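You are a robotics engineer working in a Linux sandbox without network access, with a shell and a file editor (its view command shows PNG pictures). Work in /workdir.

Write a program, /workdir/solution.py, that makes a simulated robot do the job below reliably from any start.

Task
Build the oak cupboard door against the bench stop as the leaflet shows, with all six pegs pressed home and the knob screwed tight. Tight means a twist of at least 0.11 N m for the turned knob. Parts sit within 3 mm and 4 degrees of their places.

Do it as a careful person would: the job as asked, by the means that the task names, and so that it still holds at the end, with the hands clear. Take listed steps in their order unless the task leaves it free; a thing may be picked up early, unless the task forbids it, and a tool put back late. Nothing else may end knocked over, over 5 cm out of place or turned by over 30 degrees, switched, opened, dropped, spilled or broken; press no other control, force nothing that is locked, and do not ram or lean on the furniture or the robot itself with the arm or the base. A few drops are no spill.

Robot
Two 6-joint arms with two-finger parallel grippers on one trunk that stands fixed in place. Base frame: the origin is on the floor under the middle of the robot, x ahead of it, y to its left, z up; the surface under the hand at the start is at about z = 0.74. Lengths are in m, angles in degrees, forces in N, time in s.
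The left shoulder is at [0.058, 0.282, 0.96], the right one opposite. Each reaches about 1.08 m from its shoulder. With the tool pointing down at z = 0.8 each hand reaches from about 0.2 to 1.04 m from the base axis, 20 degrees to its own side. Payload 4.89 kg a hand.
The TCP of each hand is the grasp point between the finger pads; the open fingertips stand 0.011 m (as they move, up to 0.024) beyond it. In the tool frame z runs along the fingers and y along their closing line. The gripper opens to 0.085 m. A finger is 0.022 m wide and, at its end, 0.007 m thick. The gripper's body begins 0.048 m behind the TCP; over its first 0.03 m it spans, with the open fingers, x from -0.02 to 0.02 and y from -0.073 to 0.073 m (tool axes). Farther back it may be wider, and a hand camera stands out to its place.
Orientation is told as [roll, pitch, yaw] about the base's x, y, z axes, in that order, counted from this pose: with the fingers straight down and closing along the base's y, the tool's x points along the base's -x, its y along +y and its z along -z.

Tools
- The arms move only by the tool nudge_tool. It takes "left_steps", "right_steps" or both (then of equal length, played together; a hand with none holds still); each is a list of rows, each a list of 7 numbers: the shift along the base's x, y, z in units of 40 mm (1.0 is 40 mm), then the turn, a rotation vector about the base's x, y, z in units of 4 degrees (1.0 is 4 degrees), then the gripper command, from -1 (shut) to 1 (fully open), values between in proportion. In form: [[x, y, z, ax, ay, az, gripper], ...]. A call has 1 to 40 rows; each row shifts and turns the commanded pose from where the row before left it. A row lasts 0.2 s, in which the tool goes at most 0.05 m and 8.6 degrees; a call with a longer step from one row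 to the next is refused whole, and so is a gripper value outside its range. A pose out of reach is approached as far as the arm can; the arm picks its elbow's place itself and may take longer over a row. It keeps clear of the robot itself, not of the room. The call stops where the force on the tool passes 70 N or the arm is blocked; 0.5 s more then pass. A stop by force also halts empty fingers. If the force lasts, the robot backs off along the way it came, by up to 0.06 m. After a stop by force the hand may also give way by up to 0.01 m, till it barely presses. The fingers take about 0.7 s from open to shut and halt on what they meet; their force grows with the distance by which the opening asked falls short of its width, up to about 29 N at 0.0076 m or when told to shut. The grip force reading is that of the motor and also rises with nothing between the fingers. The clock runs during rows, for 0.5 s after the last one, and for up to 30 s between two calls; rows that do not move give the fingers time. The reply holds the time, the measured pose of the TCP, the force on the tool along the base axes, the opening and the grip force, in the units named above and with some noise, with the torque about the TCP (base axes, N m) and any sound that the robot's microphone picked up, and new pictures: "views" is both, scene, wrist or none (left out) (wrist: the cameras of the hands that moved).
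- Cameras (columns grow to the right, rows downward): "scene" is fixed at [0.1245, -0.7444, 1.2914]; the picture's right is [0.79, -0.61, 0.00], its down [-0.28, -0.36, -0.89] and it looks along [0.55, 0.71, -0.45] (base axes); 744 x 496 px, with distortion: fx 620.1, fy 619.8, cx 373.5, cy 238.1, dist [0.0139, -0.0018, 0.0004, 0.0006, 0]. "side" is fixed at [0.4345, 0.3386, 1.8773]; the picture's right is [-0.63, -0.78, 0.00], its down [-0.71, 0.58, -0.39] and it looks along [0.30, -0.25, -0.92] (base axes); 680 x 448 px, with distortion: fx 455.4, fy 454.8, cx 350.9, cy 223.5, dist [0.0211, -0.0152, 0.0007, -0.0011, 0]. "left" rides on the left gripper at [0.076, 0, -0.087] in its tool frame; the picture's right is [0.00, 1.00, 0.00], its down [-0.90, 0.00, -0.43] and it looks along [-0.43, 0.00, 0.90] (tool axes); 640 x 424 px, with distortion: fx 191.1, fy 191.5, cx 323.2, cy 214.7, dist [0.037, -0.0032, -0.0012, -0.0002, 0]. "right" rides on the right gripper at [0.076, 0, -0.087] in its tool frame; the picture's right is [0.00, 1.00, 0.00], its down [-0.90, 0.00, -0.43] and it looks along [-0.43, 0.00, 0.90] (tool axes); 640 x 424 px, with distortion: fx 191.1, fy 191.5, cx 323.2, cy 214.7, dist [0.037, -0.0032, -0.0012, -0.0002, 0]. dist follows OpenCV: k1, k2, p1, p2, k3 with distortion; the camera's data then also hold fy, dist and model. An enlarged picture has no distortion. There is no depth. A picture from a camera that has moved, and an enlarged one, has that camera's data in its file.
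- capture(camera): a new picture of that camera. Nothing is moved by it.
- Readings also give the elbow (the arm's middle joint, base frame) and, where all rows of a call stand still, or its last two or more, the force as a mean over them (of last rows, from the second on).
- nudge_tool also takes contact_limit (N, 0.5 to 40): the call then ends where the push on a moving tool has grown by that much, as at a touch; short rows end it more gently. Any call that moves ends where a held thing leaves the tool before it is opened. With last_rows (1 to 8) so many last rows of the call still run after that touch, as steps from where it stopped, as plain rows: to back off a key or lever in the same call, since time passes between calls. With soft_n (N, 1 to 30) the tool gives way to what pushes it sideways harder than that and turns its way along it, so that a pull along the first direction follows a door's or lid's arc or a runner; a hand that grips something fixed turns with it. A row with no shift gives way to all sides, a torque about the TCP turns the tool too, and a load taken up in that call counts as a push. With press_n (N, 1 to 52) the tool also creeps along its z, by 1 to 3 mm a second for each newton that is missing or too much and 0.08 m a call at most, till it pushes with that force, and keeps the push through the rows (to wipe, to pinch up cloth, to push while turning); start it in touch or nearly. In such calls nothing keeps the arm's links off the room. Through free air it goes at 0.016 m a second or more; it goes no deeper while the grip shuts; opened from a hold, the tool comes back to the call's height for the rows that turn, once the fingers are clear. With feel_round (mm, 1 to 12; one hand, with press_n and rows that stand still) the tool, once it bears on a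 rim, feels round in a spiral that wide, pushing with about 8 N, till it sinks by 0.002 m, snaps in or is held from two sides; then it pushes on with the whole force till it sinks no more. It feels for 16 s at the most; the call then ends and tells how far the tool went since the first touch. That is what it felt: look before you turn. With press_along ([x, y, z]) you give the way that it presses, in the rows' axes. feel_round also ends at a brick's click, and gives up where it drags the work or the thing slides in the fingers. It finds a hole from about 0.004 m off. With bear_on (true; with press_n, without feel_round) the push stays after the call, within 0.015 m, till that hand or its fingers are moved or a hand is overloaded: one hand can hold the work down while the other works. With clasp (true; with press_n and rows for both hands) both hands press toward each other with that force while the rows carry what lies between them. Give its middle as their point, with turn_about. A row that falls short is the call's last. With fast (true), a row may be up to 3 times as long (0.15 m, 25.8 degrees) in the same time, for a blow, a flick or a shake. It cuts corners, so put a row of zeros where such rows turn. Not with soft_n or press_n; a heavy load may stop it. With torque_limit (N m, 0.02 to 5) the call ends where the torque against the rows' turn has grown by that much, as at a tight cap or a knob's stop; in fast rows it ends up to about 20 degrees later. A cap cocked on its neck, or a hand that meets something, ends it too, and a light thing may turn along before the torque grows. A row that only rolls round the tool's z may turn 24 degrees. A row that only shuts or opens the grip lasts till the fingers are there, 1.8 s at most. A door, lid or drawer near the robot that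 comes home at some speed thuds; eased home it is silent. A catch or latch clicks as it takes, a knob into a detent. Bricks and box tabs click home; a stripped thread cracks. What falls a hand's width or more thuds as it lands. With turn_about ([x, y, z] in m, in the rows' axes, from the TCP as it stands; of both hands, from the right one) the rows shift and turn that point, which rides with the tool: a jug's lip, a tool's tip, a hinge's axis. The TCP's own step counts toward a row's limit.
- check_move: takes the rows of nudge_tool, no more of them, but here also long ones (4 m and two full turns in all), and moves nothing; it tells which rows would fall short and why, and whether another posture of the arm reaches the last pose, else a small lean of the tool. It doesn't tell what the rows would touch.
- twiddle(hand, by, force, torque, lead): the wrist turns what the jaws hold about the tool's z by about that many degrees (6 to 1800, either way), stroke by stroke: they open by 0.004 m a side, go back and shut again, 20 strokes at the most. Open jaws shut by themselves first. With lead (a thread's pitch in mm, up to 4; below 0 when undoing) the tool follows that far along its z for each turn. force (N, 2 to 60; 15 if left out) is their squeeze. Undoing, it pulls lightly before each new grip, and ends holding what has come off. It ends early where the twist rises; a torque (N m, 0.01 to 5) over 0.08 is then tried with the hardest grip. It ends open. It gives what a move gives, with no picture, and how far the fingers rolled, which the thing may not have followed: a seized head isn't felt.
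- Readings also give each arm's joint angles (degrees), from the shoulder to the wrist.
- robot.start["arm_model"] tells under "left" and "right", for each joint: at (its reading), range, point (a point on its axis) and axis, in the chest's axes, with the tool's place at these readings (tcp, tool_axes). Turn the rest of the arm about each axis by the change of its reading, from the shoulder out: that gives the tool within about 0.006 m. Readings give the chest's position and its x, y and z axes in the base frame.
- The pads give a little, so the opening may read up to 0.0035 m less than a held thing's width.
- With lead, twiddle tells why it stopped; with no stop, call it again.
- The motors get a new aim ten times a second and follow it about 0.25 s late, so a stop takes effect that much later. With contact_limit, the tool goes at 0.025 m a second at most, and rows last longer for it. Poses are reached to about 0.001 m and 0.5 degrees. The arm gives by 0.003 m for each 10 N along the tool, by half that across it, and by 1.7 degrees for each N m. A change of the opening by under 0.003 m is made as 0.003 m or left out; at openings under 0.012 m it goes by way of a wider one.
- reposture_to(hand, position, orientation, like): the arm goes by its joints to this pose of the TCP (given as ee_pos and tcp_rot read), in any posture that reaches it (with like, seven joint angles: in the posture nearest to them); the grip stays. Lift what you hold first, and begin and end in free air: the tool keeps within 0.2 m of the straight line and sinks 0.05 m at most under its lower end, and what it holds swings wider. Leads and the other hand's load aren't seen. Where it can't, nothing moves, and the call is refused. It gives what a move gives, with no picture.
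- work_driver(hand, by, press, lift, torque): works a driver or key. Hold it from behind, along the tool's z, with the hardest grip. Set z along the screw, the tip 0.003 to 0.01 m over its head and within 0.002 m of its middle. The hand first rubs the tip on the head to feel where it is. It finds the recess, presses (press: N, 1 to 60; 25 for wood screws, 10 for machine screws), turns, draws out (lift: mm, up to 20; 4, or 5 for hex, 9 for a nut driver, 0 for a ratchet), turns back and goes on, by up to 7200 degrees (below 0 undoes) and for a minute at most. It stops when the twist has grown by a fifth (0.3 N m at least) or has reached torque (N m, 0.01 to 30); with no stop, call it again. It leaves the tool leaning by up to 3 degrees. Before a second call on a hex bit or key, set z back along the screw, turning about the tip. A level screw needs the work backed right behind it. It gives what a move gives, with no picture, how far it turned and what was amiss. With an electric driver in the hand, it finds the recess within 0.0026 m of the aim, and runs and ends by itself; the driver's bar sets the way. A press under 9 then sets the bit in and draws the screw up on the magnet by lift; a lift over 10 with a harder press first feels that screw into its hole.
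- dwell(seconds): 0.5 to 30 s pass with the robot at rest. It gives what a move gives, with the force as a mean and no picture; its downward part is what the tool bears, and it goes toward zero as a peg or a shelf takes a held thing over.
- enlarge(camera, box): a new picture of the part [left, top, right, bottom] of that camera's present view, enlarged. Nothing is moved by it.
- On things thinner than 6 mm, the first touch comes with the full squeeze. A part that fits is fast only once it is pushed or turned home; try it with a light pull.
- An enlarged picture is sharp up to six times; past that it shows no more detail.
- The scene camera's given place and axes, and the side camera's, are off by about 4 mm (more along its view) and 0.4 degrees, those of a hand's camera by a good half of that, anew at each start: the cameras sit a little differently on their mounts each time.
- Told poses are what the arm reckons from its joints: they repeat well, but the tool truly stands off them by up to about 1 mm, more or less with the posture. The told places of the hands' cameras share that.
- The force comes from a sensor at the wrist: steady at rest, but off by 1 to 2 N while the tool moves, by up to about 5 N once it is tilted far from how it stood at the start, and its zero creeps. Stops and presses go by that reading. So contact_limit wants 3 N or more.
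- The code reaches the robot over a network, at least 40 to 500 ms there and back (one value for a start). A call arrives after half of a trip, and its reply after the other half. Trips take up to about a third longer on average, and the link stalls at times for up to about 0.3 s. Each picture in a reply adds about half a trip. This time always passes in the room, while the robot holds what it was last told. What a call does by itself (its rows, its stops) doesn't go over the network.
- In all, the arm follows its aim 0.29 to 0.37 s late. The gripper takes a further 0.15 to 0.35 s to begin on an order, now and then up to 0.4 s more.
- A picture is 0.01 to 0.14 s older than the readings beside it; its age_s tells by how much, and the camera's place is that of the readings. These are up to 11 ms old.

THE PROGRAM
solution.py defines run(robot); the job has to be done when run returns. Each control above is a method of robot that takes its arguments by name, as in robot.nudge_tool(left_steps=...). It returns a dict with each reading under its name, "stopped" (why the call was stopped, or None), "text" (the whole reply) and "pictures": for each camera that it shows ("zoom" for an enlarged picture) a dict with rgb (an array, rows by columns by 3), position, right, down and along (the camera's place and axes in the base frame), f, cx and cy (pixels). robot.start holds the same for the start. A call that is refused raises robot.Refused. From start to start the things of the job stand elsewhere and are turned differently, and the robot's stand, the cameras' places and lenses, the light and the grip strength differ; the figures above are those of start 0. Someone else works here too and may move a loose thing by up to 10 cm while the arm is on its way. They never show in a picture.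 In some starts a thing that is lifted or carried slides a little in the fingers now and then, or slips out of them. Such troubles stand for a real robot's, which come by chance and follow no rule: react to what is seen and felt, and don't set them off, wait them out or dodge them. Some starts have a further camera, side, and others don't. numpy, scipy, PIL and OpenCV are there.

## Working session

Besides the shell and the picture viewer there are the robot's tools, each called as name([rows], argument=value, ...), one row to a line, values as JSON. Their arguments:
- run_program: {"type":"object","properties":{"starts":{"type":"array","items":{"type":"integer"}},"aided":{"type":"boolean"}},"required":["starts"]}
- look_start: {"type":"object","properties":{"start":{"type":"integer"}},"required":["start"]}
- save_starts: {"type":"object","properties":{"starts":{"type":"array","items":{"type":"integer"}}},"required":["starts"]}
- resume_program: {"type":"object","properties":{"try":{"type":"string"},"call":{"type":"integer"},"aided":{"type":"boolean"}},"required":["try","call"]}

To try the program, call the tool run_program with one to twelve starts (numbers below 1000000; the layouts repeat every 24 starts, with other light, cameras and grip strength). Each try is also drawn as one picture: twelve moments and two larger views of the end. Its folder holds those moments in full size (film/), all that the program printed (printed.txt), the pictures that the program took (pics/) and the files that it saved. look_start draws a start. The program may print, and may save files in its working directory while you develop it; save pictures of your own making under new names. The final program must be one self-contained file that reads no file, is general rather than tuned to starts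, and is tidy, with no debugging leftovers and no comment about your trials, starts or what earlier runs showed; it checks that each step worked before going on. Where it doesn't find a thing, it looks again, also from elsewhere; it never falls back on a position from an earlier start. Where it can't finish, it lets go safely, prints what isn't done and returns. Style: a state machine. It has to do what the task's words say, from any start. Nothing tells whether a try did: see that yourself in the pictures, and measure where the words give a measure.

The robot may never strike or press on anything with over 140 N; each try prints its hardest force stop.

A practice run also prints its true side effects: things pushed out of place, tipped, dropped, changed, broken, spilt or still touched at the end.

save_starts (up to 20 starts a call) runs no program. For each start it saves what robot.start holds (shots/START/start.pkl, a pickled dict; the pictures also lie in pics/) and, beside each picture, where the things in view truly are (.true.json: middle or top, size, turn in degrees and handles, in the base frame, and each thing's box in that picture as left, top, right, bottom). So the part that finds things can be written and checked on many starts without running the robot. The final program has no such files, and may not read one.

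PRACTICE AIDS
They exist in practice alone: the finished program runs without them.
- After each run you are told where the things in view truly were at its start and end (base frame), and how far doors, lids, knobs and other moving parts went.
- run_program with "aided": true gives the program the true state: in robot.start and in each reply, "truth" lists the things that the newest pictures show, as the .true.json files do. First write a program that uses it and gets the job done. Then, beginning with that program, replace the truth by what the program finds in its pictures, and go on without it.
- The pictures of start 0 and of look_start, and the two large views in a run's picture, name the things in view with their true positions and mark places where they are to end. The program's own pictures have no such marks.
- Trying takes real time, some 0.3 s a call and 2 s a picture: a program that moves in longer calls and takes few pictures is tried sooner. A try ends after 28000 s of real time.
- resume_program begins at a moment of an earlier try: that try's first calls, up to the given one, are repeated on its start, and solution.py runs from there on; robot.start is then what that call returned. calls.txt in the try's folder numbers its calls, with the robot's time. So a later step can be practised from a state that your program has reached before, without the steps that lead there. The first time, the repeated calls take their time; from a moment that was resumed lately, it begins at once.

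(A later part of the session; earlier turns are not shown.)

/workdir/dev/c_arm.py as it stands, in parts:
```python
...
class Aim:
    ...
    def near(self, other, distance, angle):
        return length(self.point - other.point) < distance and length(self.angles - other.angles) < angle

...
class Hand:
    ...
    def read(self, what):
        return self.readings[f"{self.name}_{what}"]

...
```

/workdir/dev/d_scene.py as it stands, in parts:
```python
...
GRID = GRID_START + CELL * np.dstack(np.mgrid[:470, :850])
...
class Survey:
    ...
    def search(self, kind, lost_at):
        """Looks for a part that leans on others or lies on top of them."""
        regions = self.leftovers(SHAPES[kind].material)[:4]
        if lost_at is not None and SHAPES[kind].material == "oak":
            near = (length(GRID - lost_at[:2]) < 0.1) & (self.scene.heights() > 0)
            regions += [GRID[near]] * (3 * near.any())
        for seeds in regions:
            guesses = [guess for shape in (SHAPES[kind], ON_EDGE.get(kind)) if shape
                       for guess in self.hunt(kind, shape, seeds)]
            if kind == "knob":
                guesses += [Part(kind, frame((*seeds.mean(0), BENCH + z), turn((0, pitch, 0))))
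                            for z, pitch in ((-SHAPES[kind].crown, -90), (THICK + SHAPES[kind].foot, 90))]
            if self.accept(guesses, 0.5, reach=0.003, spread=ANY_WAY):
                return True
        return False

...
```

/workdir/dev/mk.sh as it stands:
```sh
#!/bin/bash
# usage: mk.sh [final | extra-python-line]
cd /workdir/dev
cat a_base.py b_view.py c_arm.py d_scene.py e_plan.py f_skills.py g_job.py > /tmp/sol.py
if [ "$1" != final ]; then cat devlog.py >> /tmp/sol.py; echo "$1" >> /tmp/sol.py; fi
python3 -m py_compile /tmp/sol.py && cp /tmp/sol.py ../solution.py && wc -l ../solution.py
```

```bash
cd /workdir/dev; cat e_plan.py devlog.py tr.sh off.py
```

```text
# ------------------------------------------------------------------ planning
HOVER = 0.045               # how far over a grip the hand stops to look
DOOR_DEEP = 0.225           # the room in front of the hinge stile that the work needs

Grip = collections.namedtuple("Grip", "hand part held aim width gap cost")
Carry = collections.namedtuple("Carry", "grip goal aim cost")


@functools.lru_cache(maxsize=None)
def gripper(gap):
    """Points all over the fingers, and over the rest of the gripper, in the tool frame."""
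    tip, half, inner = finger_tip(gap), FINGER_WIDE / 2, gap / 2
    finger = np.r_[cloud((-half, inner, tip - 0.004), (half, inner + FINGER_THICK, tip), 0.006),
                   cloud((-half, inner, tip - 0.037), (half, inner + 0.0135, tip - 0.004), 0.007)]
    link = np.concatenate([
        cloud((-x, y - 0.02, z), (x, y, z), 0.011)
        for x, y, z in np.linspace((0.013, inner + 0.0135, tip - 0.037), (0.02, 0.073, -0.065), 6)])
    body = [cloud(low, high, 0.018) for low, high in (
        ((-0.02, -0.073, -0.1), (0.02, 0.073, -0.065)), ((-0.04, -0.04, -0.2), (0.04, 0.04, -0.1)),
        ((-0.055, -0.02, -0.125), (-0.035, 0.02, -0.085)), ((0.06, -0.016, -0.118), (0.098, 0.016, -0.084)))]
    return np.r_[finger, finger * (1, -1, 1)], np.concatenate([link, link * (1, -1, 1), *body])


def oak_grips(part):
    """Tool poses across an oak part, with the width gripped and what speaks against each."""
    shape, best = part.shape, {"rail": 0.0, "board": 0.024, "stile": 0.035}[part.kind]
    offsets = {"rail": (0, -0.035, 0.035), "board": (0.024, 0, -0.024), "stile": (0.035, -0.035)}[part.kind]
    depths = (0.018, 0.011) if part.askew else (0.018,)
    for ahead, flip, tilt, depth in itertools.product(offsets, (0, 180), (0, 15, 30, -15), depths):
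        point = ahead * heading(flip) + (shape.height - depth + 0.011 * abs(heading(tilt)[1])) * UP
        local = Aim.placing((0, 0, finger_tip(shape.width)), point, flip, tilt)
        yield part.pose @ local.pose, shape.width, abs(ahead - best) + 0.005 * abs(tilt) + 10 * (0.018 - depth)


def turned_grips(part):
    """Tool poses on a peg or the knob, with the width gripped and what speaks against each."""
    shape, axis, knob = part.shape, part.pose[:3, 0], part.kind == "knob"
    if abs(axis[2]) > 0.8:
        tip = (0, 0, finger_tip(shape.width) - (0.008 if knob else 0.004))
        for yaw, tilt in itertools.product(range(0, 360, 20), (0, 20, 35, 45)):
            rise = 0.002 * (tilt > 20)
            yield Aim.placing(tip, part.centre + rise * UP, yaw, tilt).pose, shape.width, 0.005 * tilt
        return
    floor = part.centre[2] - min(shape.width / 2 - 0.001, 0.011)
    for flip, tilt in itertools.product((0, 180), (-45, -20, 0, 20, 45)):
        yaw = bearing(axis) + flip
        towards_foot = tilt * (1 if flip == 0 else -1) > 0
        back = 0.0035 if towards_foot and abs(tilt) == 45 and not knob else 0.0
        point = np.r_[(part.centre - back * axis)[:2], floor] - 0.006 * np.sign(tilt) * heading(yaw) * (not back)
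        yield Aim.touching(point, shape.width, yaw, tilt).pose, shape.width, 0.02 * (tilt > 0) + 0.001 * abs(tilt)
    if not knob:
        middle = part.centre + axis * (shape.crown + shape.foot) / 2
        for flip, tilt, aside in itertools.product((90, -90), (0, 20, 45), (0, -0.006, 0.006)):
            yaw, width = bearing(axis) + flip, shape.foot - shape.crown
            point = np.r_[middle[:2], floor] + (aside - 0.005 * np.sign(tilt)) * heading(yaw)
            yield Aim.touching(point, width, yaw, tilt).pose, width, 0.2 + 0.002 * tilt + 10 * abs(aside)


def cheapest(options, surcharge):
    """The option whose cost and surcharge are least together; None if all are endless."""
    best = None
    for option in sorted(options, key=lambda o: o.cost):
        if option.cost >= (best.cost if best else math.inf):
            break
        cost = option.cost + surcharge(option)
        if cost < (best.cost if best else math.inf):
            best = option._replace(cost=cost)
    return best


class Planner:
    """Chooses hands, grips, places and routes that the arms reach without touching anything."""

    def __init__(self, scene, hands):
        self.scene, self.hands = scene, hands
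        self.failed = []                    # aims that led to trouble, to be tried last

    def room(self, hand, aim, gap, blocks, load=None):
        """How near the hand, and what it holds, comes to the blocks, the bench or the leaflet."""
        fingers, body = (apply(aim.pose, points) for points in gripper(round(gap, 3)))
        points = np.r_[fingers, body] if load is None else np.r_[fingers, body, apply(aim.pose, load)]
        leaflet, joints, low = self.scene.leaflet, hand.joints(aim), points[points[:, 2] < BENCH + 0.08]
        rooms = [leaflet.distance(points).min() - 0.008, leaflet.distance(joints).min() - 0.07,
                 body[:, 2].min() - BENCH - 0.005, joints[:, 2].min() - BENCH - 0.1]
        if len(low):
            rooms += [block.distance(low).min() for block in blocks
                      if length(block.pose[:3, 3] - aim.point) < length(block.half) + 0.2]
        return min(rooms)

    def tightness(self, hand, aim, gap, blocks):
        """A cost for little room at an aim and above it; endless where the hand does not fit."""
        room = self.room(hand, aim, gap, blocks)
        if room < 0.0015 or self.room(hand, aim.raised(HOVER), gap, blocks) < 0.003:
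            return math.inf
        return 40 * max(0.0, 0.007 - room)

    def strain(self, hand, aim):
        """A cost for an aim near the arm's limits or near an earlier failure; endless out of reach."""
        slack = min(hand.slack(aim), hand.slack(aim.raised(HOVER + 0.01)))
        if slack < 0 or abs(aim.tilt) > 58:
            return math.inf
        return 4 * max(0.0, 0.025 - slack) + sum(
            0.25 for other, failed in self.failed if other is hand and failed.near(aim, 0.015, 12))

    def effort(self, hand, aim, start):
        """A cost for getting from the start to the aim."""
        if start.near(aim, 0.015, 8):
            return self.strain(hand, aim) - 0.1
        return self.strain(hand, aim) + 0.2 * length(aim.point - start.point) + 3e-4 * abs(aim.yaw - start.yaw)

    def choose(self, options, gap, *without):
        """The best hand and aim among (tool pose, cost) options."""
        Choice = collections.namedtuple("Choice", "hand aim cost")
        blocks, choices = self.scene.blocks(*without), []
        for hand in self.hands:
            start = hand.aim
            for pose, cost in options:
                aim = hand.aim_for(pose)
                choices.append(Choice(hand, aim, cost + self.effort(hand, aim, start)))
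        best = cheapest(choices, lambda c: self.tightness(c.hand, c.aim, gap, blocks))
        return best[:2] if best else (None, None)

    def viewpoint(self, eye, target, yaw=None, hands=None):
        """A hand and an aim with the camera at the eye, the target in view, and best with that yaw."""
        options = []
        for angles in itertools.product((yaw or 0) + np.arange(0, 360, 30), (0, -25, 20)):
            aim = Aim.placing(CAMERA_ON_TOOL[:3, 3], eye, *angles)
            x, y, z = unit(target - eye) @ aim.axes
            if -0.5 * z < x < 0.3 * z and abs(y) < z:
                off_yaw = 0 if yaw is None else abs(wrap(aim.yaw - yaw, 180))
                options.append((aim.pose, 0.004 * off_yaw + 0.002 * abs(aim.tilt)))
        planner = Planner(self.scene, hands or self.hands)
        planner.failed = self.failed
        return planner.choose(options, FULL_GAP)

    def grips(self, part):
        """All the grips on the part that fit, the best first."""
        blocks, grips = self.scene.blocks(part), []
        options = list(oak_grips(part) if isinstance(part.shape, Oak) else turned_grips(part))
        for hand in self.hands:
            start = hand.aim
            for pose, width, cost in options:
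                aim = hand.aim_for(pose)
                cost += self.effort(hand, aim, start)
                for spare in (0.011, 0.006) if cost < math.inf else ():
                    tightness = self.tightness(hand, aim, width + spare, blocks)
                    if tightness < math.inf:
                        grips.append(Grip(hand, part, inverse(pose) @ part.pose, aim, width, width + spare,
                                          cost + tightness + 20 * (0.011 - spare)))
                        break
        return sorted(grips, key=lambda grip: grip.cost)

    def carry(self, grips, goals, suits=None):
        """The best way to bring a part by one of the grips to one of the goals."""
        options = []
        for grip, goal in itertools.product(grips, goals):
            aim = grip.hand.aim_for(goal @ inverse(grip.held))
            if abs(aim.lean) < 25 + 20 * (goal[2, 2] < 0.9 and grip.part.askew) and (not suits or suits(grip, aim)):
                cost = self.effort(grip.hand, aim, grip.aim) + 0.3 * length(aim.point - grip.aim.point)
                options.append(Carry(grip, goal, aim, grip.cost + cost + 0.003 * abs(aim.lean)))
        blocks = self.scene.blocks(grips[0].part) if grips else []
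        return cheapest(options, lambda c: self.tightness(c.grip.hand, c.aim, c.grip.gap, blocks))

    def free_places(self, part, attitudes):
        """Poses in which the part may be laid aside with room all round it, the handiest first."""
        scene, door = self.scene, self.scene.door
        taken = (scene.heights(part) > 0).astype(np.uint8)
        paint(taken, cells(apply(door, cloud((0.02 - DOOR_DEEP, -0.17, 0), (0, 0.17, 0), math.inf))), 1)
        paint(taken, cells(scene.leaflet.corners), 1)
        edge = scene.from_edge(GRID) + (0.012 if isinstance(part.shape, Oak) else -0.04)
        free = np.minimum(CELL * ndimage.distance_transform_edt(taken == 0), edge).astype(np.float32)
        spots, found = GRID[::10, ::10][free[::10, ::10] > 0.03], []
        detour = length(spots - part.centre[:2]) + 0.7 * length(spots - apply(door, (-0.2, 0, 0))[:2])
        detour += 3 * np.maximum(np.min([length(spots - hand.base[:2]) for hand in self.hands], 0) - 0.75, 0)
        for axes in attitudes:
            points = part.shape.points @ axes.T
            room = sample(free, cells(spots[:, None] + points[None, :, :2])).min(1)
            found += [(cost + 8 * max(0.045 - r, 0), frame((*spot, BENCH - points[:, 2].min()), axes))
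                      for spot, cost, r in zip(spots, detour, room) if r > 0.026]
        return [pose for _, pose in sorted(found, key=lambda pair: pair[0])]

    def lay_aside(self, part, grips, useful=lambda: True):
        """A carry to a free place, if possible to one where the part is then useful."""
        home, tipped, first = part.pose, part.shape in ON_EDGE.values(), None
        attitude = turn((0, 90 * (part.kind == "knob" and home[2, 0] < 0.5), 0)) @ turn((40 * tipped, 0, 0))
        poses = self.free_places(part, [turn((0, 0, yaw)) @ attitude for yaw in range(0, 360, 45)]) if grips else []
        for start in range(0, min(len(poses), 1600), 32):
            carry = self.carry(grips[:24], poses[start:start + 32])
            if carry:
                first, part.pose = first or carry, carry.goal
                good = tipped or useful()
                part.pose = home
                if good:
                    return carry
        return first

    def route(self, hand, goal, gap, part=None, held=None):
        """Aims from where the hand is to the goal: up, over all in the way, and down. A load
        goes over bare bench where it can, so that it lands well if it slips."""
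        start, scene = hand.aim, self.scene
        blocks, load = scene.blocks(part), None if part is None else apply(held, part.shape.points)
        shell = np.concatenate([*gripper(round(gap, 3)), *([] if part is None else [load])])

        def lifted(aim, height):
            return aim.raised(max(BENCH + height - apply(aim.pose, shell)[:, 2].min(), 0))

        def clear(a, b):
            count = math.ceil(max(length(b.point - a.point) / 0.015, length(b.angles - a.angles) / 6, 1))
            between = [a.towards(b, k / count) for k in range(count + 1)]
            return (all(hand.slack(aim) > -0.002 for aim in between)
                    and all(self.room(hand, aim, gap, blocks, load) > 0.0025 for aim in between))

        vias = np.r_[[(start.point[:2] + goal.point[:2]) / 2], GRID[60:340:20, 150:-150:20].reshape(-1, 2)]
        legs = [np.linspace(end.point[:2], vias, 20, axis=1) for end in (start, goal)]
        risk = np.zeros(GRID.shape[:2], np.float32)
        if part is not None:
            risk += (scene.heights(part) > 0) + 2.0 * (scene.from_edge(GRID) < 0.03)
            paint(risk, cells(apply(scene.door, cloud((0.03, -0.2, 0), (0.2, 0.2, 0), math.inf))), 3)
            risk = cv2.blur(risk, (25, 25))
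        costs = sum(length(leg[:, -1] - leg[:, 0]) * (1 + 5 * sample(risk, cells(leg)).mean(1)) for leg in legs)
        costs[0] -= 0.03
        for k in np.argsort(costs)[:80]:
            for height in (0.055, 0.1) if part is None else (0.034, 0.05, 0.08):
                up, down = lifted(start, height), lifted(goal, height)
                before, after = (length(end.point[:2] - vias[k]) for end in (start, goal))
                via = up.towards(down, before / (before + after + 1e-9))
                via = lifted(Aim((*vias[k], via.point[2]), *via.angles), height)
                path = [up, down] if k == 0 else [up, via, down]
                if all(clear(a, b) for a, b in zip(path, path[1:])):
                    return path + [goal] * (down.point[2] > goal.point[2] + 1e-6)
        raise Trouble(f"no free route for the {hand.name} hand")

# ---- dev only
import pickle as _pk, time as _tm, traceback as _tb, os as _os
class _Logged:
    def __init__(s, robot):
        s._r = robot; s.start = robot.start; s.Refused = robot.Refused; s.n = 0; s.f = open('trace.txt', 'w'); s.t0 = _tm.time()
    def __getattr__(s, name):
        fn = getattr(s._r, name)
        def call(**kw):
            t = _tm.time(); r = fn(**kw); s.n += 1
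            o = {k: v for k, v in kw.items() if not k.endswith('_steps') and k != 'views'}
            line = f'#{s.n} {name} {o}'
            for h in ('left', 'right'):
                if h + '_steps' in kw or kw.get('hand') == h:
                    if h + '_steps' in kw:
                        a = np.array(kw[h + '_steps']); line += f' {h[0].upper()} n{len(a)} d{np.round(a[:, :3].sum(0) * 40, 1).tolist()} g{a[-1, 6]:.2f}'
                    line += f" -> {r[h + '_ee_pos']} {r[h + '_tcp_rot']} F{r[h + '_wrist_force']} T{r[h + '_ft_torque']} gap {r[h + '_finger_gap']}"
            if 'time' in r: line += f" t={r['time']}"
            if r.get('stopped'): line += f" STOP {r['stopped']}"
            extra = [l for l in r['text'].split('\n') if not l.startswith(('time', 'left_', 'right_', 'chest', 'left joints', 'right joints', 'stopped in row')) and 'times; it has' not in l]
            if extra: line += ' || ' + ' / '.join(extra)
            s.f.write(line + f' ({_tm.time() - t:.1f}s)\n'); s.f.flush()
            return r
        return call
_run = run
_print = print
_L = [None]
def log(*a):
    _L[0].f.write('>> ' + ' '.join(str(x) for x in a) + '\n'); _L[0].f.flush()
def _show(p):
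    return f'({p[0,3]*1000:.1f} {p[1,3]*1000:.1f} {(p[2,3]-BENCH)*1000:.1f} y{yaw_of(p):.1f} p{-math.degrees(math.asin(np.clip(p[2,0],-1,1))):.0f} r{math.degrees(math.asin(np.clip(p[2,1],-1,1))):.0f})'
def _hooks(job_box):
    global print
    def print(*a):
        _print(*a); log('!!', *a)
    enlarge = Hand.enlarge
    def enl(h, part):
        v = enlarge(h, part); v.n = _L[0].n
        _pk.dump(dict(png=cv2.imencode('.jpg', v.rgb, [cv2.IMWRITE_JPEG_QUALITY, 98, cv2.IMWRITE_JPEG_SAMPLING_FACTOR, cv2.IMWRITE_JPEG_SAMPLING_FACTOR_444])[1], f=v.f, centre=v.centre, told=v.told, told_tool=v.told_tool, gap=v.gap, hand=h.name), open(f'v{v.n:04d}.pkl', 'wb'))
        return v
    Hand.enlarge = enl
    init = Fit.__init__; fits = []; quiet = [False]
    def fit(s, views, shape, pose, *a, **k):
        init(s, views, shape, pose, *a, **k)
        if not quiet[0]:
            kind = next((n for n, sh in SHAPES.items() if sh is shape), 'edge')
            fits.append((tuple(v.n for v in views), kind, pose, s.pose))
            log('fit', kind, 'v', views[0].n, _show(s.pose), 'd', np.round((s.pose - pose)[:3, 3] * 1000, 1).tolist(), ' '.join(f'{n[0]}{s.share(n):.2f}' for n in np.unique(s.names)))
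    Fit.__init__ = fit
    find_all = Survey.find_all; weigh = Survey.weigh; accept = Survey.accept; sc = []
    def wg(s, part, *a, **k):
        quiet[0] = True
        r = weigh(s, part, *a, **k); quiet[0] = False; part.score = r; return r
    Survey.weigh = wg
    def fa(s, lost):
        job_box[0].dump(f's{s.views[0].n:04d}'); t = _tm.time(); find_all(s, lost)
        log('found', f'{_tm.time()-t:.1f}s', ' '.join(f'{p.kind}{_show(p.pose)}{getattr(p,"score",0):.2f}' for p in s.scene.parts if not p.fitted), 'missing', dict(s.scene.missing()))
    Survey.find_all = fa
    def dump(job, name):
        sc = job.scene; shp = lambda p: None if p.shape is SHAPES[p.kind] else 'edge'
        _pk.dump(dict(parts=[(p.kind, p.pose, p.fitted, p.grooves, shp(p)) for p in sc.parts], stop=sc.stop, bench=sc.bench, sheet=sc.sheet, sheet_wide=sc.sheet_wide, lost_at=job.lost_at, step=job.step.name,
                      views=[v.n for v in job.pictures.views] if job.pictures else [], fits=fits,
                      hands={h.name: (h.mount, h.offset, h.bench_tint, h.bench_light, h.opening) for h in job.planner.hands}), open(name + '.pkl', 'wb'))
    Job.dump = dump
    for st in State:
        name = st.name.lower()
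        if hasattr(Job, name):
            def wrapped(job, fn=getattr(Job, name), name=name):
                job_box[0] = job
                log('STATE', name, f'real {_tm.time() - _L[0].t0:.0f}')
                if job.scene.stop is not None: job.dump(f'j{_L[0].n:04d}')
                if name == globals().get('STOP_AT') or (name == 'rails' and globals().get('STOP_AT') == 'grooves' and all(len(r.grooves) == 2 for r in job.scene.loose('rail'))): return State.DONE
                return fn(job)
            setattr(Job, name, wrapped)
    for name in ('reach', 'lay', 'stand_peg', 'start_knob'):
        def wr(s, x, *a, fn=getattr(Hands, name), name=name):
            g = x if name == 'reach' else x.grip
            log(name, g.part.kind, g.hand.name, _show(g.part.pose), 'aim', np.round(g.aim.angles).tolist(), f'gap {g.gap:.3f} cost {x.cost:.2f}', '' if name == 'reach' else f'to {_show(x.goal)} {np.round(x.aim.angles).tolist()}')
            return fn(s, x, *a)
        setattr(Hands, name, wr)
    sg = Eyes.sees_groove
    def sgr(s, rail, side):
        r = sg(s, rail, side); log('groove', _show(rail.pose), side, r); return r
    Eyes.sees_groove = sgr
def run(robot):
    _L[0] = _Logged(robot); box = [None]; _hooks(box)
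    try:
        _run(_L[0])
    except Exception:
        log(_tb.format_exc()); raise
    finally:
        log(f'END real {_tm.time() - _L[0].t0:.0f}')
        if box[0]: box[0].dump('end')
#!/bin/bash
# usage: tr.sh rundir [from] [to]
grep -v ' enlarge ' /workdir/runs/$1/trace.txt | sed -e 's/nudge_tool //; s/{} //; s/ || stopped in row.*(\([0-9.]*s\))/ (\1)/; s/STOP stopped in row \([0-9]*\) ([a-z]* hand): the force on the tool changed by as much as was asked; the commanded pose now lies on the row.s line, as far along as the tool got/TOUCH/; s/, /,/g; s/ T\[[^]]*\]//; s/ ([0-9.]*s)$//; s/.contact_limit.: /cl/' | awk -v a=${2:-0} -v b=${3:-99999} '/^#/{n=substr($1,2)+0} n>=a&&n<=b' | cut -c1-${W:-260}
# offline helpers
import pickle,glob,sys,time,os
import numpy as np
def build(*names):
    return ''.join(open(f'/workdir/dev/{n}.py').read() for n in names)
class FH:
    def __init__(s,name): s.name=name; s.offset=np.zeros(3); s.mount=np.zeros(6); s.bench_tint=np.zeros(2,'f'); s.bench_colour=np.full(3,80.); s.gap=0.085
def old_survey(s,G):
    H={n:FH(n) for n in('left','right')}; V=[]
    for f in sorted(glob.glob(f'/workdir/runs/005_start{s}/sv*.pkl')):
        p=pickle.load(open(f,'rb')); h=H[p['hand']]; h.told_pose=G['frame'](*p['tcp']); V.append(G['View'](p,h))
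    return H,V
```

```bash
cd /workdir/dev; cat f_skills.py
```

```text
# ------------------------------------------------------------------ what the hands do
class Eyes:
    """Getting about, and looking."""

    def __init__(self, robot, scene, planner):
        self.robot, self.scene, self.planner, self.hands = robot, scene, planner, planner.hands
        self.holding = None                 # the grip, while a hand holds a part
        self.last_aim = None                # the hand and the aim of the latest errand

    def go(self, hand, aim, gap=FULL_GAP):
        """Parks the other hand and takes this one, with what it holds, to the aim."""
        self.park(*(other for other in self.hands if other is not hand))
        if self.holding:
            grip = self.holding
            hand.travel(self.planner.route(hand, aim, grip.width, grip.part, grip.held), 0.0)
        else:
            hand.travel(self.planner.route(hand, aim, gap), gap)

    def park(self, *hands):
        for hand in hands:
            if not hand.aim.near(hand.parking, 0.03, 10):
                hand.travel(self.planner.route(hand, hand.parking, min(hand.opening, FULL_GAP)), FULL_GAP)

    def move_both(self, aims):
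        rows = [hand.rows([aim], 0.22) for hand, aim in zip(self.hands, aims)]
        rows = [r + hand.still(max(map(len, rows)) + 2 - len(r)) for hand, r in zip(self.hands, rows)]
        reply = self.robot.nudge_tool(left_steps=rows[0], right_steps=rows[1], views="none")
        if any([hand.note(reply, r) for hand, r in zip(self.hands, rows)]):
            raise Trouble(reply["stopped"])

    def survey(self, shift):
        """Pictures of the whole bench from above the leaflet's height; the shift varies the viewpoints."""
        rows, views = [(0.6, 1.0, 0), (0.77, 1.0, 0), (0.89, 1.04, 12)], []
        for hand in self.hands:
            hand.opening = FULL_GAP
        for ys, order in (((0.14, -0.45), rows), ((0.45, -0.14), rows[::-1])):
            for x, z, tilt in order:
                self.move_both([Aim((x - abs(shift) / 2, y + shift, z), 0, tilt) for y in ys])
                views += [hand.enlarge((140, 0, 500, 238)) for hand in self.hands]
        self.move_both([hand.parking for hand in self.hands])
        return Survey(self.scene, views)

    def view_from(self, eyes, target, yaw=None, hands=None):
        """Takes a camera to the first of the eyes that it can reach; gives its hand, or None."""
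        for eye in eyes:
            hand, aim = self.planner.viewpoint(eye, target, yaw, hands)
            if hand:
                self.last_aim = hand, aim
                self.go(hand, aim)
                return hand
        return None

    def view_door(self, x, y, hands=None):
        """A picture of the door from above a point of it."""
        target = apply(self.scene.door, (x, y, THICK))
        eyes = [target + (-back, 0, 0.2) for back in (0, 0.03, 0.06, 0.1, 0.15)]
        hand = self.view_from(eyes, target, yaw_of(self.scene.door), hands)
        if not hand:
            raise Trouble("no hand gets over the door")
        return hand.look(apply(self.scene.door, cloud((min(x, 0) - 0.1, -0.16, 0), (0.05, 0.16, THICK), math.inf)))

    def calibrate(self, hand, stile):
        """Views the stile with the wrist turned and tilted in several ways."""
        aims, blocks = [], self.scene.blocks()
        for way in range(0, 360, 90):
            stations = [(0.17, 0, 0.11), (0.25, -25, 0.06), (0.18, 20, 0.17)]
            for height, tilt, back in stations[:2] if way % 180 else stations:
                eye = apply(stile.pose, (-back * heading(way)[0], 0, height))
                aim = hand.aim_for(Aim.placing(CAMERA_ON_TOOL[:3, 3], eye, yaw_of(stile.pose) + way, tilt).pose)
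                if hand.slack(aim) > 0 and self.planner.room(hand, aim, FULL_GAP, blocks) > 0.01:
                    aims.append(aim)
        views = []
        for aim in sorted(aims, key=lambda a: round(a.yaw)):
            self.go(hand, aim)
            views.append(hand.look_at(stile))
        hand.mount, hand.offset = np.zeros(6), np.zeros(3)
        fits = [(calibrate(hand, views, stile.shape, stile.pose @ flat(0, 0, flip, 0)), hand.mount)
                for flip in (0, 180) if len(views) >= 4]
        fit, hand.mount = max(fits, key=lambda pair: pair[0].share("hole"), default=(None, np.zeros(6)))
        if not fit or min(fit.share("hole"), fit.share("left", "right")) < 0.6:
            hand.mount = np.zeros(6)
            raise Trouble(f"the {hand.name} camera could not be calibrated")
        hand.offset[2] = BENCH - fit.pose[2, 3]
        stile.pose = flat(*fit.pose[:2, 3], yaw_of(fit.pose))

    def locate_hinge(self, hand):
        """Where this hand sees the hinge stile."""
        hinge = self.scene.hinge
        fit = Fit([self.view_door(WIDTH / 2, 0.04 * hand.side, [hand])], hinge.shape, hinge.pose, 0.008)
        if fit.share() < 0.45:
            raise Trouble("the hinge stile is not where it was")
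        return fit.pose

    def measure(self, hand, part):
        """Corrects the part's pose by a close look."""
        fit = Fit([hand.look_at(part)], part.shape, part.pose, 0.006, part.freedom)
        if fit.share() < (0.35 if part.askew else 0.45):
            raise Trouble(f"the {part.kind} is not where it was")
        part.pose = fit.pose

    def sees_groove(self, rail, side):
        """Whether that side of the rail has a groove: going down its face, a dark slot is
        followed by a lit lip. None if no camera gets a view of it."""
        eyes = [apply(rail.pose, (along, side * out, up))
                for out, up in ((0.13, 0.175), (0.11, 0.19), (0.17, 0.22)) for along in (0, -0.06, 0.06)]
        hand = self.view_from(eyes, apply(rail.pose, (0, 0, THICK)))
        if not hand:
            return None
        view = hand.look_at(rail)
        if Fit([view], rail.shape, rail.pose, 0.004).share() < 0.4:
            raise Trouble("the rail is not where it was")
        along, height = np.meshgrid(np.arange(-0.05, 0.05, 0.001), np.arange(0.03, -0.008, -0.0005))
        face = apply(rail.pose, np.dstack([along, np.full_like(along, side * WIDTH / 2), height]))
        profile = np.median(sample(view.red, view.project(face)), 1)
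        top = np.argmax(profile[:32] - profile[3:35]) + 2
        profile = profile[top + 8:top + 34]
        darkest = np.minimum.accumulate(profile)
        return bool(((profile - darkest) / (profile + darkest + 10)).max() > 0.12)

    def inspect(self, part, seat):
        """Measures the door from above, and counts the part as fitted if it lies in its seat."""
        scene = self.scene
        view = self.view_door(seat[0], 0.4 * seat[1])
        scene.refit([view])
        hidden_ends = part.kind == "board"
        fit = Fit([view], part.shape, part.pose, 0.004, (0.01, 0.01 * (not hidden_ends), 0, 0, 0, 5), scene.door[:3, :3])
        x, y, yaw = scene.in_door(fit.pose)
        if max(fit.share("left"), fit.share("right")) < 0.5:
            raise Trouble(f"the {part.kind} was not seen in the door")
        part.pose = fit.pose
        if abs(x - seat[0]) > 0.0017 or abs(y - seat[1]) > 0.003 + 0.003 * hidden_ends or abs(wrap(yaw - seat[2])) > 2.5:
            raise Trouble(f"the {part.kind} is not home")
        part.fitted = True


class Hands(Eyes):
    """Handling the parts; each skill raises Trouble when its check fails."""

    def reach(self, grip):
        """Brings the open fingers round the part, after a closer look at it."""
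        hand, part = grip.hand, grip.part
        self.last_aim = hand, grip.aim
        there = hand.aim.near(grip.aim, 0.008, 6) and hand.opening > grip.width + 0.005
        if not there:
            self.go(hand, grip.aim.raised(HOVER), grip.gap)
        self.measure(hand, part)
        aim = Aim.of(part.pose @ inverse(grip.held), grip.aim.yaw)
        if not aim.near(grip.aim, 0.012, 10):
            raise Trouble(f"the {part.kind} has moved")
        on_floor = part.kind == "peg" and abs(part.pose[2, 0]) < 0.8
        path = [aim.raised(HOVER - 0.01)] * (not there) + [aim.raised(-0.003 * on_floor)]
        touched = hand.feel(*path, limit=4)
        short = hand.aim.point[2] - aim.point[2]
        if touched and short > (0.007 if part.askew else 0.003):
            raise Trouble(f"something is in the way of the fingers at the {part.kind}")
        if on_floor:
            rise = (short + 0.001) * touched
            part.pose = frame(rise * UP) @ part.pose
            hand.move(aim.raised(rise), still=2)

    def take(self, grip):
        """Grips the part; gives the grip as it turned out."""
        hand, part = grip.hand, grip.part
        self.reach(grip)
        hand.set_gap(0.0)
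        if abs(hand.gap - grip.width) > 0.003:
            hand.set_gap(grip.gap)
            raise Trouble(f"the fingers missed the {part.kind}")
        x, _, z = apply(inverse(hand.pose), part.centre)
        self.holding = grip._replace(held=frame((x, grip.held[1, 3], z), grip.held[:3, :3]))
        return self.holding

    def release(self):
        grip, self.holding = self.holding, None
        grip.part.pose = grip.hand.pose @ grip.held
        grip.hand.set_gap(grip.gap)

    def fetch(self, carry, hover):
        """Takes the part to a little above its goal; gives the aim that brings it there."""
        grip = self.take(carry.grip)
        aim = Aim.of(carry.goal @ inverse(grip.held), carry.aim.yaw)
        self.go(grip.hand, aim.raised(hover))
        self.last_aim = grip.hand, aim
        if grip.hand.gap < grip.width - 0.006:
            raise Trouble(f"the {grip.part.kind} has slipped out")
        return aim

    def lay(self, carry):
        """Lays the part on the bench."""
        hand, part = carry.grip.hand, carry.grip.part
        aim = self.fetch(carry, 0.03)
        if not hand.feel(aim.raised(-0.004), limit=4):
            hand.feel(aim.raised(-0.02), limit=4)
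        if hand.aim.point[2] - aim.point[2] > 0.01:
            raise Trouble(f"the {part.kind} did not come down on the bench")
        self.release()
        if part.shape in ON_EDGE.values():
            hand.set_gap(0.04)
            raise Trouble(f"the {part.kind} was tipped onto its face and has to be looked for")
        part.pose = frame((*part.centre[:2], carry.goal[2, 3]), carry.goal[:3, :3])
        self.measure(hand, part)

    def let_go(self):
        """Puts down what is held, on free bench if it is in the air, and parks both hands."""
        grip = self.holding
        if grip and grip.hand.gap > 0.006:
            hand, part = grip.hand, grip.part
            part.pose = hand.pose @ grip.held
            height = part.points[:, 2].min() - BENCH
            if height > 0.003:
                blocks = self.scene.blocks(part)
                aims = (hand.aim.moved((*(pose[:2, 3] - part.centre[:2]), -height))
                        for pose in self.planner.free_places(part, [part.pose[:3, :3]]))
                aim = next((a for a in aims if self.planner.strain(hand, a) < 1
                            and self.planner.tightness(hand, a, grip.gap, blocks) < 1), None)
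                if aim:
                    self.go(hand, aim.raised(0.03))
                hand.feel(hand.aim.raised(-0.1), limit=4)
            self.release()
        self.holding = None
        self.park(*self.hands)

    def slide(self, part, seat, entry, end):
        """Slides the part along its lane to x = end, feeling for the opening that it meets at x = entry."""
        scene, (_, y, yaw) = self.scene, seat
        grips = [grip for grip in self.planner.grips(part) if part.kind == "rail" or abs(grip.aim.tilt) < 5]
        carry = self.planner.carry(grips, [scene.on_door(end, y, yaw)])
        if not carry:
            raise Trouble(f"no hand can slide the {part.kind}")
        grip = self.take(carry.grip)
        hand, x = grip.hand, scene.in_door(part.pose)[0]

        def aim(depth, aside):
            return Aim.of(scene.on_door(depth, y + aside, yaw) @ inverse(grip.held), carry.aim.yaw).raised(0.0003)

        for aside in (0, 0.0015, -0.0015, 0.003, -0.003):
            if x < entry + 0.005:
                hand.move(aim(min(x, entry - 0.004), aside), speed=0.04, still=2)
            hand.feel(aim(end + 0.004 * (end == seat[0]), aside), limit=10)
            x = scene.in_door(hand.pose @ grip.held)[0]
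            if x > entry + 0.005:
                break
        self.release()
        part.pose = flat(*part.centre[:2], yaw_of(part.pose))
        if x <= entry + 0.005:
            raise Trouble(f"the {part.kind} does not enter")

    def push(self, part, seat, gap):
        """Pushes the part towards the stop with the edges of both fingers, until it bears."""
        scene, x = self.scene, self.scene.in_door(part.pose)[0]
        edge, travel = (-FINGER_WIDE / 2, 0, finger_tip(gap)), seat[0] - x
        options = [(Aim.placing(edge, apply(scene.door, (seat[0] - WIDTH / 2, seat[1], 0.004 + 0.022 * heading(tilt)[1])),
                                yaw_of(scene.door), tilt).pose, 0.004 * tilt) for tilt in (0, 15, 25)]
        hand, home = self.planner.choose(options, gap, part)
        if not hand:
            raise Trouble(f"no hand can push the {part.kind}")
        self.last_aim, ahead = (hand, home), scene.door[:3, 0]
        behind = home.moved(-(travel + 0.007) * ahead)
        self.go(hand, behind.raised(0.03), gap)
        if hand.feel(behind, limit=4):
            raise Trouble(f"something is in the way behind the {part.kind}")
        for force in (12, 30):
            hand.feel(home.moved(0.0012 * force * ahead), limit=force)
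            short = (home.point - hand.aim.point) @ ahead
            if short < 0.0012:
                break
        part.pose = frame((travel - short) * ahead) @ part.pose
        hand.move(hand.aim.moved(-0.004 * ahead), speed=0.05, still=0)

    def straighten(self, rail, y):
        """Pinches a pegged rail's free tenon, which brings it to y."""
        point, yaw = apply(self.scene.door, (-RAIL_BODY - 0.018, y, 0.003)), yaw_of(self.scene.door)
        hand, aim = self.planner.choose([(Aim.touching(point, TENON_WIDE, yaw, 0).pose, 0)], 0.036, rail)
        if not hand:
            raise Trouble("no hand can straighten the rail")
        self.go(hand, aim.raised(0.03), 0.036)
        if hand.feel(aim, limit=4):
            raise Trouble("something is in the way at the tenon")
        hand.set_gap(0.0)
        hand.set_gap(0.036)

    def check_seat_in_hand(self, aim, goal, most_turn):
        """Looks at a held peg or knob; gives the aim, corrected if it has slid a little."""
        grip = self.holding
        hand, part = grip.hand, grip.part
        part.pose = hand.pose @ grip.held
        fit = Fit([hand.look_at(part)], part.shape, part.pose, 0.005, (0.002, 0.0005, 0.002, 4, 8, 4), hand.pose[:3, :3])
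        foot = [apply(pose, (part.shape.foot, 0, 0)) for pose in (part.pose, fit.pose)]
        turned = math.degrees(math.acos(min(fit.pose[:3, 0] @ part.pose[:3, 0], 1)))
        if fit.share() < 0.5 or turned > most_turn or length(foot[1] - foot[0]) > 0.007:
            raise Trouble(f"the {part.kind} has slid in the fingers")
        if length(foot[1] - foot[0]) < 0.0018:
            return aim
        self.holding = grip._replace(held=inverse(hand.pose) @ fit.pose)
        return aim.moved(foot[0] - foot[1])

    @staticmethod
    def find_way_in(hand, aim, enough, radius):
        """Lowers a held thing to the aim, and then round it, until it gets within enough of its height."""
        for shift in [np.zeros(3)] + [radius * heading(way) for way in (0, 180, 60, 240, 120, 300)]:
            hand.move(aim.moved(shift).raised(0.009), speed=0.05, still=2)
            hand.feel(aim.moved(shift), limit=4)
            if hand.aim.point[2] - aim.point[2] < enough:
                return aim.moved(shift)
        raise Trouble("the hole was not found")

    def stand_peg(self, carry, depth):
        """Stands a peg in its hole, that deep."""
        hand = carry.grip.hand
        aim = self.check_seat_in_hand(self.fetch(carry, depth + 0.012), carry.goal, 7)
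        aim = self.find_way_in(hand, aim.raised(depth - 0.006), 0.002, 0.0025).raised(0.006 - depth)
        hand.feel(aim, limit=18)
        if hand.aim.point[2] - aim.point[2] > depth - 0.008:
            raise Trouble("the peg is blocked in its hole")
        self.release()

    def press_peg(self, peg, hole):
        """Presses the peg home with the shut fingertips; its crown's height tells that it is."""
        options = [(Aim.touching((*hole[:2], PEG_HOME), 0.0, yaw, tilt).pose, 0.01 * tilt)
                   for yaw in range(0, 360, 20) for tilt in (0, 15, 30)]
        hand, home = self.planner.choose(options, 0.0, peg)
        if not hand:
            raise Trouble("no hand can press the peg")
        self.last_aim = hand, home
        self.go(hand, home.raised(0.028), 0.0)
        if not hand.feel(home.raised(-0.003), limit=4) or hand.aim.point[2] - home.point[2] > 0.017:
            raise Trouble("the peg does not stand in its hole")
        for force in (38, 52):
            hand.play(hand.still(15), press_n=force, press_along=[0, 0, -1])
            proud = hand.aim.point[2] - home.point[2]
            if proud < 0.0008:
                break
        hand.move(home.raised(0.035), speed=0.1)
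        peg.pose = upright((*hole[:2], PEG_HOME + proud + peg.shape.crown))
        if abs(proud) > 0.0016:
            raise Trouble("the peg does not go home")
        peg.fitted = True

    def start_knob(self, carry):
        """Sets the knob on its stud and gives it a first turn; a light pull tells that it has caught."""
        hand, knob = carry.grip.hand, carry.grip.part
        aim = self.check_seat_in_hand(self.fetch(carry, 0.02), carry.goal, 3.5)
        weightless = hand.force[2]
        self.find_way_in(hand, aim.raised(0.003), 0.0044, 0.0015)
        pressed = hand.aim.raised(-0.002)
        hand.play(hand.rows([pressed, Aim(pressed.point, pressed.yaw - FIRST_TURN)], 0.1), torque_limit=0.15)
        rest = hand.aim
        hand.move(rest.raised(0.003), speed=0.02, still=3)
        caught = hand.force[2] < weightless - 1.6
        hand.move(rest, speed=0.02, still=2)
        if not caught:
            raise Trouble("the knob has not caught its thread")
        self.release()
        knob.pose, knob.fitted = upright(knob.centre), True

    def tighten(self, knob):
        """Screws the knob on for some turns; tells whether it has become tight."""
        grips = [grip for grip in self.planner.grips(knob) if abs(grip.aim.tilt) < 1]
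        if not grips:
            raise Trouble("no hand gets at the knob")
        hand = grips[0].hand
        self.reach(grips[0])
        reply = self.robot.twiddle(hand=hand.name, by=1800, force=15, torque=0.18, lead=1000 * THREAD_LEAD)
        stopped = hand.note(reply)
        hand.opening = hand.gap
        knob.pose = upright(knob.centre - THREAD_LEAD * reply.get("fingers rolled", 0) / 360 * UP)
        if stopped and "torque asked for" not in stopped:
            raise Trouble(stopped)
        return bool(stopped)
```

```bash
cd /workdir/dev; cat g_job.py
```

```text
# ------------------------------------------------------------------ the job
class State(enum.Enum):
    SURVEY = "mapping the bench"
    CALIBRATE = "calibrating the cameras"
    MAP = "finding the parts"
    RAILS = "the rails in the hinge stile"
    HINGE_PEGS = "the pegs in the hinge stile"
    BOARDS = "the boards in their grooves"
    CLOSING_STILE = "the closing stile on the rails"
    CLOSING_PEGS = "the pegs in the closing stile"
    KNOB = "the knob screwed tight"
    SQUARE_UP = "the door against the stop"
    RECOVER = "letting go"
    GIVE_UP = "giving up"
    DONE = "done"


STEPS = [State.RAILS, State.HINGE_PEGS, State.BOARDS, State.CLOSING_STILE,
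         State.CLOSING_PEGS, State.KNOB, State.SQUARE_UP]
LANES = (0.0, PITCH, -PITCH)
STILE_SEAT = (-RAIL_BODY - WIDTH / 2, 0.0, 90.0)
MOST_ACTIONS, MOST_TROUBLES, MOST_TROUBLES_IN_A_ROW = 250, 30, 8


class Job:
    """The state machine. A step's state does one action, chosen by where the parts lie, and
    names the next state; so a step can be taken up again from whatever a mishap leaves."""

    def __init__(self, robot):
        readings = dict(robot.start)
        self.refused, self.scene = robot.Refused, Scene()
        self.planner = Planner(self.scene, [Hand(robot, readings, name) for name in ("left", "right")])
        self.hands = Hands(robot, self.scene, self.planner)
        self.step, self.pictures, self.lost_at = STEPS[0], None, None
        self.troubles = self.in_a_row = self.fruitless_looks = self.pinches = 0
        self.progress = 0

    def run(self):
        state = State.SURVEY
        for _ in range(MOST_ACTIONS):
            if state in (State.DONE, State.GIVE_UP):
                break
            if state in STEPS:
                self.step = state
            try:
                state = getattr(self, state.name.lower())()
            except (Trouble, self.refused) as trouble:
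                print(f"{state.value}: {trouble}")
                state = self.after_trouble()
        if state is State.DONE:
            print("The door is built.")
        else:
            self.give_up()

    def after_trouble(self):
        fitted = sum(part.fitted for part in self.scene.parts)
        self.in_a_row = 1 if fitted > self.progress else self.in_a_row + 1
        self.troubles, self.progress = self.troubles + 1, max(fitted, self.progress)
        if self.hands.last_aim:
            self.planner.failed.append(self.hands.last_aim)
        if self.hands.holding:
            self.lost_at = self.hands.holding.hand.aim.point
        self.hands.last_aim = None
        return State.GIVE_UP if self.troubles > MOST_TROUBLES or self.in_a_row > MOST_TROUBLES_IN_A_ROW else State.RECOVER

    def recover(self):
        if self.scene.sheet is not None:
            self.hands.let_go()
        return State.SURVEY

    def give_up(self):
        try:
            self.recover()
        except (Trouble, self.refused):
            for hand in self.planner.hands:
                hand.withdraw()
        print("Not done:", "; ".join(step.value for step in STEPS[STEPS.index(self.step):]))

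    # -------------------------------------------------------------- seeing
    def survey(self):
        self.pictures = self.hands.survey((0, 0.06, -0.06)[(self.in_a_row // 2 + self.fruitless_looks) % 3])
        return State.CALIBRATE if self.scene.stop is None else State.MAP

    def calibrate(self):
        """Calibrates both cameras on the closing stile, and makes both hands agree on the hinge stile."""
        scene, (first, second) = self.scene, self.planner.hands
        self.pictures.find_fixtures()
        self.pictures.find_stiles()
        self.hands.calibrate(first, scene.loose("stile")[0])
        scene.hinge.pose = self.hands.locate_hinge(first)
        self.hands.calibrate(second, scene.loose("stile")[0])
        second.offset[:2] = (scene.hinge.pose - self.hands.locate_hinge(second))[:2, 3]
        scene.stop = scene.door
        self.pictures.find_fixtures()
        return State.MAP

    def map(self):
        self.pictures.find_all(self.lost_at)
        missing = self.scene.missing()
        if missing and self.fruitless_looks < 2:
            print("Looking again for:", ", ".join(missing))
            self.fruitless_looks += 1
            self.hands.let_go()
            return State.SURVEY
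        self.fruitless_looks = 0
        return self.step

    # -------------------------------------------------------------- moving parts about
    def lay_aside(self, part, useful=lambda: True):
        """Takes the part to a free place; if no grip fits, makes room round it."""
        carry = self.planner.lay_aside(part, self.planner.grips(part), useful)
        others = sorted((other for other in self.scene.loose() if other is not part), key=part.distance)
        for other in others[:3]:
            if not carry and part.distance(other) < 0.04:
                carry = self.planner.lay_aside(other, self.planner.grips(other))
        if not carry:
            raise Trouble(f"no hand gets at the {part.kind}")
        self.hands.lay(carry)

    def in_the_way(self, part, y, half_width):
        """The loose parts in a lane of the door, and those that lie askew anywhere."""
        lane = Block(self.scene.door, (-DOOR_DEEP, y - half_width, 0), (WIDTH, y + half_width, 0.1))
        return [other for other in self.scene.loose()
                if other is not part and (other.askew or lane.distance(other.points).min() < 0)]

    def best_carry(self, parts, goals, suits=None):
        """The best carry of one of the parts to one of the goals. If there is none, a part is
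        moved to where it is handier, and the step has to ask again."""
        if not parts:
            raise Trouble("a part for this step was not found")

        def plan(part):
            return self.planner.carry(self.planner.grips(part), goals(part), suits)

        carry = min(filter(None, map(plan, parts)), key=lambda c: c.cost, default=None)
        if not carry:
            part = max(parts, key=lambda p: bool(self.planner.grips(p)))
            self.lay_aside(part, lambda: plan(part))
        return carry

    def line_up(self, seats, start, half_width):
        """Works towards having one of the parts in a clear lane before one of its seats
        (x, y, yaw in the door's frame). Gives that part and seat once it is so."""
        scene = self.scene
        if not seats:
            raise Trouble("a part for this step was not found")

        def lined_up(part, seat):
            x, y, yaw = scene.in_door(part.pose)
            return (not part.askew and start - 0.015 < x < seat[0] + 0.005
                    and abs(y - seat[1]) < 0.012 and abs(wrap(yaw - seat[2])) < 8)

        options = [(part, seat, self.in_the_way(part, seat[1], half_width)) for part, seat in seats]
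        part, seat, blockers = min(options, key=lambda o: (not lined_up(*o[:2]), len(o[2])))
        if blockers:
            self.lay_aside(max(blockers, key=lambda p: (p.points[:, 2].max() * p.askew, bool(self.planner.grips(p)))))
        elif lined_up(part, seat):
            return part, seat
        else:
            free = [(part, seat) for part, seat, blockers in options if not blockers]
            carry = self.best_carry(list(dict(free)),
                                    lambda p: [scene.on_door(start, *seat[1:]) for part, seat in free if part is p])
            if carry:
                self.hands.lay(carry)
        return None, None

    # -------------------------------------------------------------- the leaflet's steps
    def rails(self):
        scene = self.scene
        taken = [round(scene.in_door(rail.pose)[1] / PITCH) * PITCH for rail in scene.fitted("rail")]
        if len(taken) == len(LANES):
            return State.HINGE_PEGS
        for rail, side in itertools.product(scene.loose("rail"), (1, -1)):
            if side not in rail.grooves:
                seen = None if rail.askew else self.hands.sees_groove(rail, side)
                if seen is None:
                    self.lay_aside(rail)
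                    rail.grooves = {}
                else:
                    rail.grooves[side] = seen
                return State.RAILS
        # A groove has to face each neighbouring lane, and no other way.
        seats = [(rail, (-RAIL_BODY / 2, y, yaw)) for rail in scene.loose("rail")
                 for y in LANES if y not in taken for yaw, left in ((0, 1), (180, -1))
                 if (rail.grooves[left], rail.grooves[-left]) == (y <= 0, y >= 0)]
        if len({rail for rail, _ in seats}) < len(scene.loose("rail")) or (
                not scene.missing()["rail"] and len({seat[1] for _, seat in seats}) + len(taken) < len(LANES)):
            for rail in scene.loose("rail"):
                rail.grooves = {}
            raise Trouble("the grooves that were seen do not add up")
        rail, seat = self.line_up(seats, -0.11, 0.05)
        if rail:
            self.hands.slide(rail, seat, -RAIL_LEN / 2, seat[0])
            self.hands.inspect(rail, seat)
        return State.RAILS

    def peg(self, stile):
        """One action on the stile's pegs; tells whether all three are home."""
        scene, depth = self.scene, 0.013
        holes = [apply(stile.pose, (k * PITCH, HOLE_IN - WIDTH / 2, THICK)) for k in (0, 1, -1)]

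        def stands_in(peg, hole):
            return length((peg.centre - hole)[:2]) < 0.005 and peg.pose[2, 0] < -0.9

        holes = [hole for hole in holes if not any(stands_in(peg, hole) for peg in scene.fitted("peg"))]
        for peg, hole in itertools.product(scene.loose("peg"), holes):
            if stands_in(peg, hole):
                self.hands.press_peg(peg, hole)
                return False
        if holes:
            goals = [upright(holes[0] + (SHAPES["peg"].foot - depth) * UP, spin) for spin in range(0, 360, 20)]
            carry = self.best_carry(scene.loose("peg"), lambda peg: goals)
            if carry:
                self.hands.stand_peg(carry, depth)
        return not holes

    def hinge_pegs(self):
        return State.BOARDS if self.peg(self.scene.hinge) else State.HINGE_PEGS

    def boards(self):
        scene = self.scene
        rails = sorted(scene.tenon_places())
        counts = [sum(scene.in_door(board.pose)[1] * side > 0 for board in scene.fitted("board")) for side in (-1, 1)]
        row = min(counts)
        if row == 3:
            return State.CLOSING_STILE
        seats = [(board, (-WIDTH * (row + 0.5), (rails[bay] + rails[bay + 1]) / 2, yaw))
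                 for board in scene.loose("board") for bay in (0, 1) if counts[bay] == row for yaw in (90, -90)]
        board, seat = self.line_up(seats, -0.175, 0.055)
        entry = -RAIL_BODY - WIDTH / 2
        if board and scene.in_door(board.pose)[0] < entry + 0.005:
            self.hands.slide(board, seat, entry, min(seat[0] - 0.024, -0.07))
        elif board:
            self.hands.push(board, seat, 0.03)
            self.hands.inspect(board, (seat[0], math.copysign(PITCH / 2, seat[1]), seat[2]))
        return State.BOARDS

    def closing_stile(self):
        scene = self.scene
        if len(scene.fitted("stile")) == 2:
            return State.CLOSING_PEGS
        errors = np.array([wrap(y, PITCH) for y in scene.tenon_places()])
        entry = WIDTH / -2 - (RAIL_LEN + RAIL_BODY) / 2
        stile, seat = self.line_up([(stile, (STILE_SEAT[0], (errors.min() + errors.max()) / 2, 90))
                                    for stile in scene.loose("stile")], -0.18, 0.155)
        if stile and scene.in_door(stile.pose)[0] > entry + 0.005:
            self.hands.push(stile, STILE_SEAT, FULL_GAP)
            self.hands.inspect(stile, STILE_SEAT)
        elif stile and np.ptp(errors) > 0.0016 and self.pinches < 3 + 2 * self.in_a_row:
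            worst, self.pinches = np.argmax(np.abs(errors - np.median(errors))), self.pinches + 1
            y = scene.tenon_places()[worst] - errors[worst] + np.median(errors)
            self.hands.straighten(scene.fitted("rail")[worst], y)
            scene.refit([self.hands.view_door(-0.1, 0)])
        elif stile:
            self.hands.slide(stile, seat, entry, entry + 0.009)
        return State.CLOSING_STILE

    @property
    def front_stile(self):
        return next(stile for stile in self.scene.fitted("stile") if stile is not self.scene.hinge)

    def closing_pegs(self):
        return State.KNOB if self.peg(self.front_stile) else State.CLOSING_PEGS

    def knob(self):
        seat = apply(self.front_stile.pose, (STUD_AT, 0, THICK + SHAPES["knob"].foot))
        for knob in self.scene.fitted("knob"):
            if not self.hands.tighten(knob):
                return State.KNOB
            if knob.centre[2] - seat[2] > 0.0025:
                raise Trouble("the knob binds before it is down")
            return State.SQUARE_UP

        def suits(grip, aim):
            return abs(aim.tilt) + abs(aim.lean) < 2 and grip.hand.slack(Aim(aim.point, aim.yaw - FIRST_TURN)) > 0

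        goals = [upright(seat, spin) for spin in range(0, 360, 20)]
        carry = self.best_carry(self.scene.loose("knob"), lambda knob: goals, suits)
        if carry:
            self.hands.start_knob(carry)
        return State.KNOB

    def square_up(self):
        """Pushes the finished door against the stop, looks it over and takes the hands away."""
        scene, stile = self.scene, self.front_stile
        self.hands.push(stile, STILE_SEAT, 0.05)
        self.hands.inspect(stile, STILE_SEAT)
        x, y, yaw = scene.in_door(scene.stop)
        if x > 0.0015 or abs(y) > 0.0025 or abs(yaw) > 1:
            raise Trouble("the door does not lie against the stop")
        self.hands.let_go()
        return State.DONE


def run(robot):
    Job(robot).run()
```

```bash
cd /workdir/dev; python3 - <<'E'
import re
p='e_plan.py'; s=open(p).read()
s=s.replace("return path + [goal] * (down.point[2] > goal.point[2] + 1e-6)","return [*path, goal] if down.point[2] > goal.point[2] + 1e-6 else path")
open(p,'w').write(s)
p='d_scene.py'; s=open(p).read()
s=s.replace("regions += [GRID[near]] * (3 * near.any())","regions += [GRID[near]] * 3 if near.any() else []")
open(p,'w').write(s)
E
./mk.sh "STOP_AT='grooves'"
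```

```text
2015 ../solution.py
```

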